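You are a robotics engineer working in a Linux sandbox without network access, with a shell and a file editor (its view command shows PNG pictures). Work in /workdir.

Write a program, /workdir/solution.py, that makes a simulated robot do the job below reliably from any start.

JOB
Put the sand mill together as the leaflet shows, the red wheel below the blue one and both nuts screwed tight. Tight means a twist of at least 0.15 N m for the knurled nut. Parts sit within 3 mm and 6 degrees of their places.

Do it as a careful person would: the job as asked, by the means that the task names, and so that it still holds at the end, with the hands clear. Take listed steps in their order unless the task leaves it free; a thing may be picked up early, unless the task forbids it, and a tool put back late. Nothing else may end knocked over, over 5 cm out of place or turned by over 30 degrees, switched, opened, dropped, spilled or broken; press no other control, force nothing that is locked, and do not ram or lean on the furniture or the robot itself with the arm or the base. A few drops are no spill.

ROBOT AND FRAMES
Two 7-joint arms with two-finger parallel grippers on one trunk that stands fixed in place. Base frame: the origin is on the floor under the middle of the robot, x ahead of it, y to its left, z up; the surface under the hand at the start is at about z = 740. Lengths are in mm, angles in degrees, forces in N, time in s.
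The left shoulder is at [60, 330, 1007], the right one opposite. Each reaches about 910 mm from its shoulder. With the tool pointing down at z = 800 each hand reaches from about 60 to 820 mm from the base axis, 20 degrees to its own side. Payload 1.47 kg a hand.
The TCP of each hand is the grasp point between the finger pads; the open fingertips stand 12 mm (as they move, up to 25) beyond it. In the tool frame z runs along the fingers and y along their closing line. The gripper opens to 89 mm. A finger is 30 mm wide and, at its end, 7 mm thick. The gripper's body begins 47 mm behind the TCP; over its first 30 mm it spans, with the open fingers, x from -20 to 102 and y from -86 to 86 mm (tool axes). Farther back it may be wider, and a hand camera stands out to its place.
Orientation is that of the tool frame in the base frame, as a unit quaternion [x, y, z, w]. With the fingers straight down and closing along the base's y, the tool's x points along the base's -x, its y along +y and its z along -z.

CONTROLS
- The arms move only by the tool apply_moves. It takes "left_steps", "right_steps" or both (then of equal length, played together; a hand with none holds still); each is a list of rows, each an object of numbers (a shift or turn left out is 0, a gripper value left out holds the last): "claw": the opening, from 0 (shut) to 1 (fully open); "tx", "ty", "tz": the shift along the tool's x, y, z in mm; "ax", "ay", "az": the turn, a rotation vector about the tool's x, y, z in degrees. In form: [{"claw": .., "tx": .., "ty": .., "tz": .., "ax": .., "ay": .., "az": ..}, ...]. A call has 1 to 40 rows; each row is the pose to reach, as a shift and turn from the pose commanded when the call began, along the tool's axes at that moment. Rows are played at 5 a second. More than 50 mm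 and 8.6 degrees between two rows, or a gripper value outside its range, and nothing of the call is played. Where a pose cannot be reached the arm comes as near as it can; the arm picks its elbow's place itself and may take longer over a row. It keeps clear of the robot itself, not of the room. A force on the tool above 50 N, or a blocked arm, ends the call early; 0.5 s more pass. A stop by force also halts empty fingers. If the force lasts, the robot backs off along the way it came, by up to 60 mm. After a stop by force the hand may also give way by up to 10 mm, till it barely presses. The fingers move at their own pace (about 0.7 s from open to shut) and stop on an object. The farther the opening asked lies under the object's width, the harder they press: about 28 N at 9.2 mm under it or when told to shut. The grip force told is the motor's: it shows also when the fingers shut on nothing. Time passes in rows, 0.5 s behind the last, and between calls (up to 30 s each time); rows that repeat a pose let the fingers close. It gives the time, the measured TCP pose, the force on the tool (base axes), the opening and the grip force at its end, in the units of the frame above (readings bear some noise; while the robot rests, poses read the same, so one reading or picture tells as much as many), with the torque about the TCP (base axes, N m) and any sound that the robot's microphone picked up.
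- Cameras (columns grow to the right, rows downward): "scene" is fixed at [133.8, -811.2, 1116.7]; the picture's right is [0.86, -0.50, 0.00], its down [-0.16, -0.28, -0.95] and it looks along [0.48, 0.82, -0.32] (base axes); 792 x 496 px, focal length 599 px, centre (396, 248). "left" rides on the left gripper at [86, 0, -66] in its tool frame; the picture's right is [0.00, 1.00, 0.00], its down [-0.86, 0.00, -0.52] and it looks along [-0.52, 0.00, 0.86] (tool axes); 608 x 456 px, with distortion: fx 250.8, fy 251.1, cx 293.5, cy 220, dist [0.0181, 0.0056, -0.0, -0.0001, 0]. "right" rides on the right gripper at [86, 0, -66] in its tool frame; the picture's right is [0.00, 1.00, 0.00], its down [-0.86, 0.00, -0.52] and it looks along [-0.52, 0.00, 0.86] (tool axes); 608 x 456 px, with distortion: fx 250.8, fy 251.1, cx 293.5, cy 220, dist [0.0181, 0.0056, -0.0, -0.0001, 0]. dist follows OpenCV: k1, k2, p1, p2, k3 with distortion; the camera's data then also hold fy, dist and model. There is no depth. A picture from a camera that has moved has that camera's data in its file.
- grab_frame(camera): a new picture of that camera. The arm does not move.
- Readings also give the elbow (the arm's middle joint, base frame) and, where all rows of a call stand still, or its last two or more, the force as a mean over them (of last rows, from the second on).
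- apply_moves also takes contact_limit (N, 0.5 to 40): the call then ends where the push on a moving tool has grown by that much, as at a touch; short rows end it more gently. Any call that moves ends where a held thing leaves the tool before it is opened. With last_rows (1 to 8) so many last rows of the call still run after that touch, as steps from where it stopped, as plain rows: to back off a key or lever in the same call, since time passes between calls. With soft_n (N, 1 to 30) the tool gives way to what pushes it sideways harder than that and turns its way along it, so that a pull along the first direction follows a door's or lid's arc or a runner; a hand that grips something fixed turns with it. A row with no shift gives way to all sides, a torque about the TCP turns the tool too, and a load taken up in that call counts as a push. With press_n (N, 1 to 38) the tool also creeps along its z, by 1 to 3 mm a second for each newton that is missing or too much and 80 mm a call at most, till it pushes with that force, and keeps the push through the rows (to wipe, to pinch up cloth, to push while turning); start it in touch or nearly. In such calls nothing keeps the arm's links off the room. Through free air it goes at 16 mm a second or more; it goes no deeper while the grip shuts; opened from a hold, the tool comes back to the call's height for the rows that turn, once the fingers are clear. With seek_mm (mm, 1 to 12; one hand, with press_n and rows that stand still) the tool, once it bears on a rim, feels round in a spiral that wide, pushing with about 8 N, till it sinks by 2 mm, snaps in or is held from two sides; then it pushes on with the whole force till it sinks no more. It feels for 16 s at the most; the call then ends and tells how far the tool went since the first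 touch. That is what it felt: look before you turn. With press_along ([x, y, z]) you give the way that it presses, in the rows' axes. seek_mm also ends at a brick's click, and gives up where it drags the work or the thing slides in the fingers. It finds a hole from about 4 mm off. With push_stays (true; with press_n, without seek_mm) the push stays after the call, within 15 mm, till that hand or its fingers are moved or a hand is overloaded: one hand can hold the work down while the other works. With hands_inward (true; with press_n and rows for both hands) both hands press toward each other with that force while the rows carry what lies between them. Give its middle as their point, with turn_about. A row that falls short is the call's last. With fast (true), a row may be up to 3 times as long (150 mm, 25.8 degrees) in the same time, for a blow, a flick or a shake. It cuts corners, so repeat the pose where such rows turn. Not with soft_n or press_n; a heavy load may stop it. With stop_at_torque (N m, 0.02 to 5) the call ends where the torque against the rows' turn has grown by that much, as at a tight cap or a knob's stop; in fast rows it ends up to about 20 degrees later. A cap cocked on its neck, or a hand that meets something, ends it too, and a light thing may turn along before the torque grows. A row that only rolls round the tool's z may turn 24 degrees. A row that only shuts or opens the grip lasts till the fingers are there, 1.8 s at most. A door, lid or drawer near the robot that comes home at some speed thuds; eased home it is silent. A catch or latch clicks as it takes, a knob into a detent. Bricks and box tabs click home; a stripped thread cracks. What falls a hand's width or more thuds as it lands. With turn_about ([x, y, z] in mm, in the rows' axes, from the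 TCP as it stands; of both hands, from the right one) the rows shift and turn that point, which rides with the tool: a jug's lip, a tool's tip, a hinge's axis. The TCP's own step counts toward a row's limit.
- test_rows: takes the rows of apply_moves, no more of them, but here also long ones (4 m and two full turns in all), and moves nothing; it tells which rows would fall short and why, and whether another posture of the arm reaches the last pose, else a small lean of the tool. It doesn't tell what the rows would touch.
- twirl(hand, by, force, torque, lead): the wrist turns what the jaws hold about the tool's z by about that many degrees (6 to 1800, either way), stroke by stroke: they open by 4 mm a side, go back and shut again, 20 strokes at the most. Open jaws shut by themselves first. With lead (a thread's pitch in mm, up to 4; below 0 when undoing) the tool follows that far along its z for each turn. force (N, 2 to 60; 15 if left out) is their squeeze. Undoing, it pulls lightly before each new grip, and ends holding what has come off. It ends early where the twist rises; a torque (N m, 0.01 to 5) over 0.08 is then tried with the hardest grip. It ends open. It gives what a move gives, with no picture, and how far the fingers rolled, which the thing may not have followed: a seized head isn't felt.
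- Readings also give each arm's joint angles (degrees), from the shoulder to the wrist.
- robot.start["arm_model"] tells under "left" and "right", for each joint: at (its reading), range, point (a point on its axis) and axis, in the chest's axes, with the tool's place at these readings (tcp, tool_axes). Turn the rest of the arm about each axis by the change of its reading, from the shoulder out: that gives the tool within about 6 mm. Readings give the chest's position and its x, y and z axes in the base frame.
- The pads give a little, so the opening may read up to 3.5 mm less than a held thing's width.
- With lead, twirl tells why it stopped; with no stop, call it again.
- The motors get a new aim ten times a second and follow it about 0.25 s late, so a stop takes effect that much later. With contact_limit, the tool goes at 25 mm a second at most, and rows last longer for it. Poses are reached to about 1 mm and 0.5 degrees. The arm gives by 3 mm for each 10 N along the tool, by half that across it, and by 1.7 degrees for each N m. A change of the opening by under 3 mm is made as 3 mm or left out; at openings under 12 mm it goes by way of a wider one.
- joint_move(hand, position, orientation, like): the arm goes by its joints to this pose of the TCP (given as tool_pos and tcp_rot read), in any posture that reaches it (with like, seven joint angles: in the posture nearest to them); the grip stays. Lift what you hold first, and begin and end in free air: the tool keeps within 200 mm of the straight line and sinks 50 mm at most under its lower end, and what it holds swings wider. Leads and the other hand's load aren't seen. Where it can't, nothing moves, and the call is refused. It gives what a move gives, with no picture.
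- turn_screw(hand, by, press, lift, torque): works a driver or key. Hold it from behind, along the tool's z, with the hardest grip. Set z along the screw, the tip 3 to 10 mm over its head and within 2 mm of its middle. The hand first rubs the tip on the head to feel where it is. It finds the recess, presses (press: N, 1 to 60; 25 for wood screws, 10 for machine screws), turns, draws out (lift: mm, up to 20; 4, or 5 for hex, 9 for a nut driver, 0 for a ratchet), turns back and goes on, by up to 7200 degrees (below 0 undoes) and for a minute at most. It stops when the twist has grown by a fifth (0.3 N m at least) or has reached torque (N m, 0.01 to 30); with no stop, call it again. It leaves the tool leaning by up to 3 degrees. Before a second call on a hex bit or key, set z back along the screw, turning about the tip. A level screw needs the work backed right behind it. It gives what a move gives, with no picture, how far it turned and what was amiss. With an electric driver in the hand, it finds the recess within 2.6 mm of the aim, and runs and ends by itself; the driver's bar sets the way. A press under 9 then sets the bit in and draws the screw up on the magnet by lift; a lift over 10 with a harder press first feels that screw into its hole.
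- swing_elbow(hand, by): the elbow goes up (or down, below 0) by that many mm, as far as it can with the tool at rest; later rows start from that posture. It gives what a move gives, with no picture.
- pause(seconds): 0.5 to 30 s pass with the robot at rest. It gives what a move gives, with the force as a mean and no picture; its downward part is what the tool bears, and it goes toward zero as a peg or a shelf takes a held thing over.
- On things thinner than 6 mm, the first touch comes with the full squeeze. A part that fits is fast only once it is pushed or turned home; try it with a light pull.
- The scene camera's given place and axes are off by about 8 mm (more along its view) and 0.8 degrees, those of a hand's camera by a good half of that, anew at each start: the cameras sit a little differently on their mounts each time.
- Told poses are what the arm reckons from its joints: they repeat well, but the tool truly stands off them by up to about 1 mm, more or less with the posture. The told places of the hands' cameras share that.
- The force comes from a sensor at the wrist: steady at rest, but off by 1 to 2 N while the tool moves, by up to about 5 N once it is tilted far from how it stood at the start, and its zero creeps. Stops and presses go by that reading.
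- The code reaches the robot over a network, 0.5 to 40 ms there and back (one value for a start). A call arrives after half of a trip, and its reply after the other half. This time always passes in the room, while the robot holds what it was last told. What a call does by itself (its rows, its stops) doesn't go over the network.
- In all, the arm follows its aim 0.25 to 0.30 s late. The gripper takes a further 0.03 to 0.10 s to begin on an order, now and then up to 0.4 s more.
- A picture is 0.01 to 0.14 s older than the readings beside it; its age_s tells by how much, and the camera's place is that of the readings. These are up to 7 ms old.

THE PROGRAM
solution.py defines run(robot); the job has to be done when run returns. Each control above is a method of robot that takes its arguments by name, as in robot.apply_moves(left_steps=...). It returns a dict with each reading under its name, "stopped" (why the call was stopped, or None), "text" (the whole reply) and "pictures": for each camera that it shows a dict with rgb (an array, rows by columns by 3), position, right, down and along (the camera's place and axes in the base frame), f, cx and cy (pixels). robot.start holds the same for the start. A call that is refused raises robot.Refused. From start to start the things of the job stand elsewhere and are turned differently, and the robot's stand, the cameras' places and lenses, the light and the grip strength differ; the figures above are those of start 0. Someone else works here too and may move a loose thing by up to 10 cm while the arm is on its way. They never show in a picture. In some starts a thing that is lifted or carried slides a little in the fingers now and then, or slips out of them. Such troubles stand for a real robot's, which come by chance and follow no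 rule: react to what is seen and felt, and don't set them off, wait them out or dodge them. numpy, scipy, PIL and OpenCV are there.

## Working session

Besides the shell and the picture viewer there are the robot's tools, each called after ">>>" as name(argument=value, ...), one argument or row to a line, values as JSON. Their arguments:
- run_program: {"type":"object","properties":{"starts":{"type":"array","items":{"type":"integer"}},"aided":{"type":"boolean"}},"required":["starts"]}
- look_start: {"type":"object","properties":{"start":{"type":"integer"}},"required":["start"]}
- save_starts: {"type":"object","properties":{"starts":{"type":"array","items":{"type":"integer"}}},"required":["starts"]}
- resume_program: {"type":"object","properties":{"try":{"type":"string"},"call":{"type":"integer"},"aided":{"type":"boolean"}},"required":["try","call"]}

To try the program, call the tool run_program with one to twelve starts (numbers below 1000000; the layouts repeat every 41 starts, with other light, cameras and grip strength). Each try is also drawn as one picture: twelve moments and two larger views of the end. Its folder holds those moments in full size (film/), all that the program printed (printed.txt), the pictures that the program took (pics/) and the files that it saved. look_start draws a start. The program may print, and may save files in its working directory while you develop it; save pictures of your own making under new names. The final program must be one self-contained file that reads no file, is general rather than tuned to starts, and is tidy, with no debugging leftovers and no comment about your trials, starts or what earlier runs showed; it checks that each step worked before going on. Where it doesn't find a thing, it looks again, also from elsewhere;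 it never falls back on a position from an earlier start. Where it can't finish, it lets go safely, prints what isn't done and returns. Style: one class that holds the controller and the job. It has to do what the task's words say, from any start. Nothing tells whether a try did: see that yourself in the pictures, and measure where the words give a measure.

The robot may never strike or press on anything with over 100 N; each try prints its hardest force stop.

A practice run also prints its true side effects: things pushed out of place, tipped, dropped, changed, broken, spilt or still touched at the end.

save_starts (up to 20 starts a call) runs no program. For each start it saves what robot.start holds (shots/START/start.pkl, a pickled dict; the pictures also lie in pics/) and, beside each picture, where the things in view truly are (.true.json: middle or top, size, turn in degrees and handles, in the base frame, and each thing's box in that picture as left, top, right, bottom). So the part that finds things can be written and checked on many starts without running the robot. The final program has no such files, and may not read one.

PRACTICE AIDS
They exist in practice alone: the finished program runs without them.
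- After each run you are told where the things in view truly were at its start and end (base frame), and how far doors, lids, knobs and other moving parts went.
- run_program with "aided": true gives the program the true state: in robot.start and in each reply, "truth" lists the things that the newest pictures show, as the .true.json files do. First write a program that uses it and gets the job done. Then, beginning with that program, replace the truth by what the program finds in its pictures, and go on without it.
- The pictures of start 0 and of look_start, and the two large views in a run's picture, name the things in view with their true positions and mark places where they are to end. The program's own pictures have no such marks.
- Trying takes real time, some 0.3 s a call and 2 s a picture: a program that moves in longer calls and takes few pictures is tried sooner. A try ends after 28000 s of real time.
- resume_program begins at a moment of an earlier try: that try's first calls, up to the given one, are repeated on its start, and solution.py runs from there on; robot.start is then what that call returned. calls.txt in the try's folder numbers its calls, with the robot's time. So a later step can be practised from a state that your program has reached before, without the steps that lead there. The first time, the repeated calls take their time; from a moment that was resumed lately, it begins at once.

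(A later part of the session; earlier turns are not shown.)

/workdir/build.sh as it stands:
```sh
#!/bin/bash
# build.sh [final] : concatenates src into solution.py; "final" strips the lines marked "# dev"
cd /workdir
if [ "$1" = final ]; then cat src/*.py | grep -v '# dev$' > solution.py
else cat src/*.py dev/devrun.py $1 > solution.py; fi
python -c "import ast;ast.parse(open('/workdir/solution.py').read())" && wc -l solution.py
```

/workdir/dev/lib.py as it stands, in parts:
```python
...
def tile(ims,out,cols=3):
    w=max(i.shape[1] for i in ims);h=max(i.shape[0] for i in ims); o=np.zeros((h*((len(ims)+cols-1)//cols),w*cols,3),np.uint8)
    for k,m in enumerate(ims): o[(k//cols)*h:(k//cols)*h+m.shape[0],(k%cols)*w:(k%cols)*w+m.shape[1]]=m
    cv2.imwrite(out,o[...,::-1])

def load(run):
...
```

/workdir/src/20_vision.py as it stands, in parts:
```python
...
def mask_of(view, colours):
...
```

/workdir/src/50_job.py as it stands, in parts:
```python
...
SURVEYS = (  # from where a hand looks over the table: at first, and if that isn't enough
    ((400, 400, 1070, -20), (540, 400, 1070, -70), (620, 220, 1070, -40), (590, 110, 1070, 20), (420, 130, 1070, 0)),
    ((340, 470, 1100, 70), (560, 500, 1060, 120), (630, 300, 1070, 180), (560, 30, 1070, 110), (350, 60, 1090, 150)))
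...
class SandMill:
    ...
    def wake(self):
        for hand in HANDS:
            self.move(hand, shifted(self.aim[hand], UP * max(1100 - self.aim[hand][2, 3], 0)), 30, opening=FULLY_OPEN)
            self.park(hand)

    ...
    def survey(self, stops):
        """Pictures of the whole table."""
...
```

>>> run_program(
  starts=[222,229,230,231,232,233,234,235,236,237,238,239],
)

```text
start 222: the program ran to its end; ended at 749 s after 252 calls; force stops 0; side effects: none; picture: runs/066_start222/film.png
truly, at the start (base frame, mm): mill base middle [477.0, -106.0, 751.0], turned 4.0 degrees; catch tub middle [415.0, -290.0, 755.0], turned -12.0 degrees; mill side middle [592.0, 165.0, 847.0], turned -90.0 degrees; mill side middle [592.0, 95.0, 847.0], turned -90.0 degrees; paddle wheel middle [623.0, 248.0, 768.0], turned -38.0 degrees; paddle wheel middle [506.0, 253.0, 768.0], turned -72.0 degrees; mill bridge middle [511.0, -299.0, 763.0], turned -87.0 degrees; mill funnel middle [323.0, -460.0, 771.0], turned 2.0 degrees; mill sieve middle [454.0, -409.0, 750.0], turned -96.0 degrees; knurled nut middle [675.0, -324.0, 746.0], turned 80.0 degrees; knurled nut middle [462.0, -522.0, 746.0], turned 98.0 degrees
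truly, at the end (base frame, mm): mill base middle [472.0, -103.0, 751.0], turned 3.0 degrees; catch tub middle [472.0, -113.0, 772.0], turned 3.0 degrees; mill side middle [514.0, -102.0, 847.0], turned 3.0 degrees; mill side middle [431.0, -107.0, 847.0], turned 3.0 degrees; paddle wheel middle [475.0, -133.0, 824.0], turned 4.0 degrees; paddle wheel middle [472.0, -91.0, 884.0], turned -176.0 degrees; mill bridge middle [472.0, -87.0, 932.0], turned 5.0 degrees; mill funnel middle [474.0, -101.0, 954.0], turned -128.0 degrees; mill sieve middle [474.0, -101.0, 986.0], turned 158.0 degrees; knurled nut middle [429.0, -70.0, 943.0], turned 67.0 degrees; knurled nut middle [511.0, -65.0, 943.0], turned 106.0 degrees
The sand mill is built, and both nuts are tight.
t 749.1 cpu 67 pics 67

start 229: the program ran to its end; ended at 858 s after 335 calls; force stops 0; side effects: none; picture: runs/066_start229/film.png
truly, at the start (base frame, mm): mill base middle [576.0, -13.0, 751.0], turned -5.0 degrees; catch tub middle [590.0, -352.0, 755.0], turned -177.0 degrees; mill side middle [542.0, 215.0, 847.0], turned -90.0 degrees; mill side middle [542.0, 145.0, 847.0], turned -90.0 degrees; paddle wheel middle [389.0, -105.0, 768.0], turned -82.0 degrees; paddle wheel middle [345.0, 91.0, 768.0], turned -156.0 degrees; mill bridge middle [473.0, -258.0, 763.0], turned -91.0 degrees; mill funnel middle [575.0, -259.0, 771.0], turned -161.0 degrees; mill sieve middle [332.0, -351.0, 750.0], turned 23.0 degrees; knurled nut middle [422.0, -8.0, 746.0], turned -128.0 degrees; knurled nut middle [342.0, -465.0, 746.0], turned -3.0 degrees; leaflet middle [771.0, -148.0, 873.0], turned -90.0 degrees
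truly, at the end (base frame, mm): mill base middle [580.0, -9.0, 751.0], turned -5.0 degrees; catch tub middle [580.0, -18.0, 772.0], turned -5.0 degrees; mill side middle [621.0, -13.0, 848.0], turned -5.0 degrees; mill side middle [539.0, -6.0, 847.0], turned -5.0 degrees; paddle wheel middle [578.0, -38.0, 824.0], turned -5.0 degrees; paddle wheel middle [581.0, 4.0, 884.0], turned 175.0 degrees; mill bridge middle [582.0, 8.0, 932.0], turned -4.0 degrees; mill funnel middle [580.0, -6.0, 954.0], turned 176.0 degrees; mill sieve middle [580.0, -6.0, 986.0], turned -131.0 degrees; knurled nut middle [543.0, 30.0, 943.0], turned -33.0 degrees; knurled nut middle [624.0, 23.0, 943.0], turned -58.0 degrees
Setback: the tub isn't where it was
The sand mill is built, and both nuts are tight.
t 858.5 cpu 71 pics 85

start 230: the program ran to its end; ended at 804 s after 303 calls; force stops 0; side effects: none; picture: runs/066_start230/film.png
truly, at the start (base frame, mm): mill base middle [569.0, -58.0, 751.0], turned 180.0 degrees; catch tub middle [687.0, -361.0, 755.0], turned 90.0 degrees; mill side middle [592.0, 165.0, 847.0], turned -90.0 degrees; mill side middle [592.0, 95.0, 847.0], turned -90.0 degrees; paddle wheel middle [341.0, 26.0, 768.0], turned 91.0 degrees; paddle wheel middle [642.0, 248.0, 768.0], turned 71.0 degrees; mill bridge middle [526.0, -303.0, 763.0], turned -91.0 degrees; mill funnel middle [612.0, -489.0, 771.0], turned -95.0 degrees; mill sieve middle [422.0, -378.0, 750.0], turned 11.0 degrees; knurled nut middle [613.0, -339.0, 746.0], turned -105.0 degrees; knurled nut middle [702.0, -44.0, 746.0], turned -179.0 degrees
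truly, at the end (base frame, mm): mill base middle [574.0, -61.0, 751.0], turned 179.0 degrees; catch tub middle [574.0, -51.0, 772.0], turned 89.0 degrees; mill side middle [533.0, -60.0, 848.0], turned 179.0 degrees; mill side middle [615.0, -60.0, 847.0], turned 179.0 degrees; paddle wheel middle [574.0, -31.0, 824.0], turned 180.0 degrees; paddle wheel middle [574.0, -74.0, 884.0], turned 0.0 degrees; mill bridge middle [573.0, -78.0, 932.0], turned -180.0 degrees; mill funnel middle [573.0, -63.0, 954.0], turned -69.0 degrees; mill sieve middle [572.0, -63.0, 986.0], turned -141.0 degrees; knurled nut middle [532.0, -97.0, 943.0], turned -109.0 degrees; knurled nut middle [614.0, -97.0, 943.0], turned 124.0 degrees
The sand mill is built, and both nuts are tight.
t 803.9 cpu 61 pics 73

start 231: the program ran to its end; ended at 897 s after 366 calls; force stops 0; side effects: none; picture: runs/066_start231/film.png
truly, at the start (base frame, mm): mill base middle [434.0, -9.0, 751.0], turned -92.0 degrees; catch tub middle [316.0, -498.0, 755.0], turned 45.0 degrees; mill side middle [542.0, 215.0, 847.0], turned -90.0 degrees; mill side middle [542.0, 145.0, 847.0], turned -90.0 degrees; paddle wheel middle [294.0, 259.0, 768.0], turned -135.0 degrees; paddle wheel middle [623.0, -11.0, 768.0], turned 122.0 degrees; mill bridge middle [470.0, -260.0, 763.0], turned -87.0 degrees; mill funnel middle [558.0, -445.0, 771.0], turned -7.0 degrees; mill sieve middle [386.0, -204.0, 750.0], turned -94.0 degrees; knurled nut middle [392.0, -290.0, 746.0], turned 35.0 degrees; knurled nut middle [635.0, -384.0, 746.0], turned 151.0 degrees; leaflet middle [803.0, -67.0, 873.0], turned -87.0 degrees
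truly, at the end (base frame, mm): mill base middle [430.0, -6.0, 751.0], turned -93.0 degrees; catch tub middle [419.0, -5.0, 772.0], turned 87.0 degrees; mill side middle [427.0, -47.0, 848.0], turned -92.0 degrees; mill side middle [431.0, 36.0, 848.0], turned -92.0 degrees; paddle wheel middle [400.0, -5.0, 824.0], turned -93.0 degrees; paddle wheel middle [443.0, -7.0, 884.0], turned -93.0 degrees; mill bridge middle [446.0, -7.0, 932.0], turned -93.0 degrees; mill funnel middle [431.0, -5.0, 954.0], turned 72.0 degrees; mill sieve middle [431.0, -5.0, 986.0], turned 112.0 degrees; knurled nut middle [464.0, -48.0, 943.0], turned 117.0 degrees; knurled nut middle [468.0, 34.0, 943.0], turned -144.0 degrees
Setback: the nut 2 isn't between the pads
The sand mill is built, and both nuts are tight.
t 896.5 cpu 74 pics 97

start 232: the program ran to its end; ended at 901 s after 341 calls; force stops 0; side effects: none; picture: runs/066_start232/film.png
truly, at the start (base frame, mm): mill base middle [480.0, -14.0, 751.0], turned 85.0 degrees; catch tub middle [637.0, -44.0, 755.0], turned -93.0 degrees; mill side middle [642.0, 265.0, 847.0], turned -90.0 degrees; mill side middle [642.0, 195.0, 847.0], turned -90.0 degrees; paddle wheel middle [399.0, 141.0, 768.0], turned 119.0 degrees; paddle wheel middle [639.0, 352.0, 768.0], turned -90.0 degrees; mill bridge middle [570.0, -210.0, 763.0], turned -87.0 degrees; mill funnel middle [813.0, -249.0, 771.0], turned 9.0 degrees; mill sieve middle [488.0, -325.0, 750.0], turned -87.0 degrees; knurled nut middle [501.0, -192.0, 746.0], turned 3.0 degrees; knurled nut middle [665.0, 131.0, 746.0], turned 101.0 degrees
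truly, at the end (base frame, mm): mill base middle [484.0, -17.0, 751.0], turned 85.0 degrees; mill side middle [488.0, 24.0, 848.0], turned 85.0 degrees; mill side middle [482.0, -58.0, 847.0], turned 85.0 degrees; paddle wheel middle [514.0, -19.0, 824.0], turned 86.0 degrees; paddle wheel middle [472.0, -17.0, 884.0], turned 86.0 degrees; mill bridge middle [468.0, -15.0, 932.0], turned 86.0 degrees; mill funnel middle [483.0, -16.0, 954.0], turned 6.0 degrees; mill sieve middle [483.0, -16.0, 986.0], turned 26.0 degrees; knurled nut middle [445.0, -55.0, 943.0], turned 88.0 degrees; knurled nut middle [452.0, 27.0, 943.0], turned 83.0 degrees
Setback: the nut 1 has slipped out of the fingers
The sand mill is built, and both nuts are tight.
t 901.1 cpu 111 pics 87

start 233: the program ran to its end; ended at 780 s after 274 calls; force stops 0; side effects: none; picture: runs/066_start233/film.png
truly, at the start (base frame, mm): mill base middle [487.0, 92.0, 751.0], turned 21.0 degrees; catch tub middle [621.0, -236.0, 755.0], turned -42.0 degrees; mill side middle [542.0, 315.0, 847.0], turned -90.0 degrees; mill side middle [542.0, 245.0, 847.0], turned -90.0 degrees; paddle wheel middle [287.0, 15.0, 768.0], turned 102.0 degrees; paddle wheel middle [316.0, 140.0, 768.0], turned 4.0 degrees; mill bridge middle [470.0, -160.0, 763.0], turned -87.0 degrees; mill funnel middle [521.0, -382.0, 771.0], turned -14.0 degrees; mill sieve middle [343.0, -183.0, 750.0], turned 118.0 degrees; knurled nut middle [446.0, -374.0, 746.0], turned -67.0 degrees; knurled nut middle [323.0, -112.0, 746.0], turned 106.0 degrees; leaflet middle [759.0, 155.0, 873.0], turned -95.0 degrees
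truly, at the end (base frame, mm): mill base middle [483.0, 93.0, 751.0], turned 21.0 degrees; catch tub middle [485.0, 84.0, 772.0], turned 21.0 degrees; mill side middle [521.0, 107.0, 847.0], turned 21.0 degrees; mill side middle [444.0, 77.0, 847.0], turned 21.0 degrees; paddle wheel middle [494.0, 65.0, 824.0], turned -159.0 degrees; paddle wheel middle [479.0, 105.0, 884.0], turned -159.0 degrees; mill bridge middle [477.0, 109.0, 932.0], turned 20.0 degrees; mill funnel middle [482.0, 95.0, 954.0], turned 40.0 degrees; mill sieve middle [483.0, 95.0, 986.0], turned -73.0 degrees; knurled nut middle [431.0, 112.0, 943.0], turned -64.0 degrees; knurled nut middle [508.0, 141.0, 943.0], turned -157.0 degrees
The sand mill is built, and both nuts are tight.
t 779.6 cpu 62 pics 68

start 234: the program ran to its end; ended at 916 s after 344 calls; force stops 0; side effects: none; picture: runs/066_start234/film.png
truly, at the start (base frame, mm): mill base middle [620.0, 138.0, 751.0], turned -141.0 degrees; catch tub middle [428.0, 103.0, 755.0], turned -79.0 degrees; mill side middle [642.0, 365.0, 847.0], turned -90.0 degrees; mill side middle [642.0, 295.0, 847.0], turned -90.0 degrees; paddle wheel middle [439.0, 340.0, 779.0], turned -90.0 degrees; paddle wheel middle [511.0, 340.0, 779.0], turned -90.0 degrees; mill bridge middle [570.0, -110.0, 763.0], turned -87.0 degrees; mill funnel middle [724.0, -30.0, 771.0], turned -144.0 degrees; mill sieve middle [783.0, -299.0, 750.0], turned 119.0 degrees; knurled nut middle [687.0, -112.0, 746.0], turned -12.0 degrees; knurled nut middle [665.0, -172.0, 746.0], turned -79.0 degrees
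truly, at the end (base frame, mm): mill base middle [616.0, 138.0, 751.0], turned -140.0 degrees; catch tub middle [608.0, 146.0, 772.0], turned -50.0 degrees; mill side middle [584.0, 112.0, 848.0], turned -140.0 degrees; mill side middle [647.0, 165.0, 847.0], turned -140.0 degrees; paddle wheel middle [596.0, 161.0, 824.0], turned 40.0 degrees; paddle wheel middle [623.0, 128.0, 884.0], turned -140.0 degrees; mill bridge middle [626.0, 125.0, 932.0], turned -139.0 degrees; mill funnel middle [616.0, 136.0, 954.0], turned -94.0 degrees; mill sieve middle [616.0, 136.0, 986.0], turned 162.0 degrees; knurled nut middle [607.0, 84.0, 943.0], turned 106.0 degrees; knurled nut middle [670.0, 137.0, 943.0], turned -41.0 degrees
Setback: the bridge has slipped out of the fingers
The sand mill is built, and both nuts are tight.
t 915.6 cpu 81 pics 88

start 235: the program ran to its end; ended at 834 s after 308 calls; force stops 0; side effects: none; picture: runs/066_start235/film.png
truly, at the start (base frame, mm): mill base middle [528.0, 54.0, 751.0], turned 35.0 degrees; catch tub middle [368.0, -147.0, 755.0], turned 36.0 degrees; mill side middle [542.0, 265.0, 847.0], turned -90.0 degrees; mill side middle [542.0, 195.0, 847.0], turned -90.0 degrees; paddle wheel middle [338.0, 82.0, 768.0], turned -41.0 degrees; paddle wheel middle [554.0, 327.0, 768.0], turned -178.0 degrees; mill bridge middle [471.0, -202.0, 763.0], turned -91.0 degrees; mill funnel middle [602.0, -173.0, 771.0], turned 173.0 degrees; mill sieve middle [380.0, -250.0, 750.0], turned -22.0 degrees; knurled nut middle [568.0, -368.0, 746.0], turned 87.0 degrees; knurled nut middle [631.0, -254.0, 746.0], turned -151.0 degrees
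truly, at the end (base frame, mm): mill base middle [533.0, 54.0, 751.0], turned 35.0 degrees; catch tub middle [540.0, 45.0, 772.0], turned 35.0 degrees; mill side middle [567.0, 77.0, 848.0], turned 35.0 degrees; mill side middle [500.0, 30.0, 848.0], turned 35.0 degrees; paddle wheel middle [550.0, 29.0, 824.0], turned 35.0 degrees; paddle wheel middle [526.0, 64.0, 884.0], turned -145.0 degrees; mill bridge middle [524.0, 68.0, 932.0], turned 36.0 degrees; mill funnel middle [533.0, 56.0, 954.0], turned -165.0 degrees; mill sieve middle [533.0, 57.0, 986.0], turned 172.0 degrees; knurled nut middle [546.0, 107.0, 943.0], turned 137.0 degrees; knurled nut middle [479.0, 60.0, 943.0], turned -101.0 degrees
Setback: the nut 2 isn't between the pads
The sand mill is built, and both nuts are tight.
t 833.8 cpu 69 pics 78

start 236: the program ran to its end; ended at 860 s after 480 calls; force stops 0; side effects: none; picture: runs/066_start236/film.png
truly, at the start (base frame, mm): mill base middle [555.0, 120.0, 751.0], turned -15.0 degrees; catch tub middle [719.0, -29.0, 755.0], turned 49.0 degrees; mill side middle [642.0, 315.0, 847.0], turned -90.0 degrees; mill side middle [642.0, 245.0, 847.0], turned -90.0 degrees; paddle wheel middle [382.0, 174.0, 768.0], turned 70.0 degrees; paddle wheel middle [398.0, -37.0, 768.0], turned -77.0 degrees; mill bridge middle [570.0, -161.0, 763.0], turned -86.0 degrees; mill funnel middle [726.0, -292.0, 771.0], turned 6.0 degrees; mill sieve middle [487.0, -186.0, 750.0], turned 7.0 degrees; knurled nut middle [641.0, -89.0, 746.0], turned -98.0 degrees; knurled nut middle [744.0, -129.0, 746.0], turned 8.0 degrees
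truly, at the end (base frame, mm): mill base middle [555.0, 120.0, 751.0], turned -15.0 degrees; catch tub middle [719.0, -29.0, 755.0], turned 49.0 degrees; mill side middle [642.0, 315.0, 847.0], turned -90.0 degrees; mill side middle [642.0, 245.0, 847.0], turned -90.0 degrees; paddle wheel middle [382.0, 174.0, 768.0], turned 70.0 degrees; paddle wheel middle [398.0, -37.0, 768.0], turned -77.0 degrees; mill bridge middle [570.0, -161.0, 763.0], turned -86.0 degrees; mill funnel middle [726.0, -292.0, 771.0], turned 6.0 degrees; mill sieve middle [487.0, -186.0, 750.0], turned 7.0 degrees; knurled nut middle [641.0, -89.0, 746.0], turned -98.0 degrees; knurled nut middle [744.0, -129.0, 746.0], turned 8.0 degrees
Setback: the base, the sides or the leaflet can't be made out
Setback: the base, the sides or the leaflet can't be made out
Setback: the base, the sides or the leaflet can't be made out
Setback: the base, the sides or the leaflet can't be made out
Setback: the base, the sides or the leaflet can't be made out
Setback: the base, the sides or the leaflet can't be made out
Setback: the base, the sides or the leaflet can't be made out
Setback: the base, the sides or the leaflet can't be made out
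Setback: the base, the sides or the leaflet can't be made out
Setback: the base, the sides or the leaflet can't be made out
Not in place: tub, side 1, side 2, red wheel, blue wheel, bridge, nut 1, nut 2, funnel, sieve
t 860.2 cpu 108 pics 200

start 237: the program ran to its end; ended at 1022 s after 374 calls; force stops 0; side effects: none; picture: runs/066_start237/film.png
truly, at the start (base frame, mm): mill base middle [521.0, 60.0, 751.0], turned 92.0 degrees; catch tub middle [681.0, -89.0, 755.0], turned -155.0 degrees; mill side middle [642.0, 365.0, 847.0], turned -90.0 degrees; mill side middle [642.0, 295.0, 847.0], turned -90.0 degrees; paddle wheel middle [411.0, 216.0, 768.0], turned 78.0 degrees; paddle wheel middle [585.0, 466.0, 768.0], turned 17.0 degrees; mill bridge middle [568.0, -146.0, 763.0], turned -83.0 degrees; mill funnel middle [746.0, -235.0, 771.0], turned 123.0 degrees; mill sieve middle [451.0, -268.0, 750.0], turned 66.0 degrees; knurled nut middle [713.0, 5.0, 746.0], turned -51.0 degrees; knurled nut middle [603.0, -360.0, 746.0], turned 43.0 degrees; leaflet middle [886.0, 110.0, 873.0], turned -89.0 degrees
truly, at the end (base frame, mm): mill base middle [524.0, 64.0, 751.0], turned 92.0 degrees; catch tub middle [535.0, 65.0, 772.0], turned -88.0 degrees; mill side middle [524.0, 105.0, 847.0], turned 92.0 degrees; mill side middle [526.0, 23.0, 847.0], turned 92.0 degrees; paddle wheel middle [554.0, 66.0, 824.0], turned 91.0 degrees; paddle wheel middle [511.0, 64.0, 884.0], turned 91.0 degrees; mill bridge middle [508.0, 64.0, 932.0], turned 91.0 degrees; mill funnel middle [522.0, 64.0, 954.0], turned 105.0 degrees; mill sieve middle [523.0, 65.0, 986.0], turned -63.0 degrees; knurled nut middle [487.0, 104.0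, 943.0], turned -35.0 degrees; knurled nut middle [489.0, 22.0, 943.0], turned 119.0 degrees
Setback: the nut 2 isn't where it was
Setback: the nut 2 has slipped out of the fingers
Setback: stopped (left hand): the held thing left the tool; the commanded pose is now the measured one
The sand mill is built, and both nuts are tight.
t 1021.9 cpu 120 pics 101

start 238: the program ran to its end; ended at 786 s after 286 calls; force stops 0; side effects: none; picture: runs/066_start238/film.png
truly, at the start (base frame, mm): mill base middle [475.0, -22.0, 751.0], turned 140.0 degrees; catch tub middle [396.0, -189.0, 755.0], turned -163.0 degrees; mill side middle [592.0, 265.0, 847.0], turned -90.0 degrees; mill side middle [592.0, 195.0, 847.0], turned -90.0 degrees; paddle wheel middle [551.0, 136.0, 768.0], turned -176.0 degrees; paddle wheel middle [354.0, 159.0, 768.0], turned -24.0 degrees; mill bridge middle [522.0, -215.0, 763.0], turned -91.0 degrees; mill funnel middle [675.0, -230.0, 771.0], turned 63.0 degrees; mill sieve middle [607.0, -415.0, 750.0], turned 9.0 degrees; knurled nut middle [626.0, -100.0, 746.0], turned 59.0 degrees; knurled nut middle [630.0, -36.0, 746.0], turned -172.0 degrees
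truly, at the end (base frame, mm): mill base middle [480.0, -21.0, 751.0], turned 140.0 degrees; catch tub middle [487.0, -13.0, 772.0], turned -130.0 degrees; mill side middle [449.0, 6.0, 847.0], turned 140.0 degrees; mill side middle [512.0, -47.0, 847.0], turned 141.0 degrees; paddle wheel middle [499.0, 3.0, 824.0], turned -40.0 degrees; paddle wheel middle [472.0, -31.0, 884.0], turned -40.0 degrees; mill bridge middle [469.0, -33.0, 932.0], turned 141.0 degrees; mill funnel middle [478.0, -22.0, 954.0], turned 7.0 degrees; mill sieve middle [478.0, -22.0, 986.0], turned 1.0 degrees; knurled nut middle [489.0, -75.0, 943.0], turned -36.0 degrees; knurled nut middle [425.0, -22.0, 943.0], turned 87.0 degrees
The sand mill is built, and both nuts are tight.
t 786.0 cpu 71 pics 72

start 239: the program ran to its end; ended at 773 s after 280 calls; force stops 0; side effects: none; picture: runs/066_start239/film.png
truly, at the start (base frame, mm): mill base middle [563.0, 32.0, 751.0], turned 100.0 degrees; catch tub middle [742.0, -50.0, 755.0], turned 118.0 degrees; mill side middle [692.0, 265.0, 847.0], turned -90.0 degrees; mill side middle [692.0, 195.0, 847.0], turned -90.0 degrees; paddle wheel middle [695.0, 353.0, 768.0], turned -43.0 degrees; paddle wheel middle [802.0, 282.0, 768.0], turned -85.0 degrees; mill bridge middle [623.0, -218.0, 763.0], turned -85.0 degrees; mill funnel middle [654.0, -401.0, 759.0], turned 79.0 degrees; mill sieve middle [485.0, -401.0, 750.0], turned -106.0 degrees; knurled nut middle [733.0, -204.0, 746.0], turned -112.0 degrees; knurled nut middle [451.0, -143.0, 746.0], turned 27.0 degrees
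truly, at the end (base frame, mm): mill base middle [558.0, 35.0, 751.0], turned 100.0 degrees; catch tub middle [568.0, 38.0, 772.0], turned 10.0 degrees; mill side middle [552.0, 76.0, 848.0], turned 100.0 degrees; mill side middle [566.0, -5.0, 847.0], turned 101.0 degrees; paddle wheel middle [588.0, 41.0, 824.0], turned -80.0 degrees; paddle wheel middle [546.0, 32.0, 884.0], turned 100.0 degrees; mill bridge middle [542.0, 33.0, 932.0], turned 100.0 degrees; mill funnel middle [557.0, 36.0, 954.0], turned -175.0 degrees; mill sieve middle [557.0, 35.0, 986.0], turned 23.0 degrees; knurled nut middle [530.0, -12.0, 943.0], turned 138.0 degrees; knurled nut middle [516.0, 69.0, 943.0], turned -99.0 degrees
The sand mill is built, and both nuts are tight.
t 773.1 cpu 60 pics 67
```

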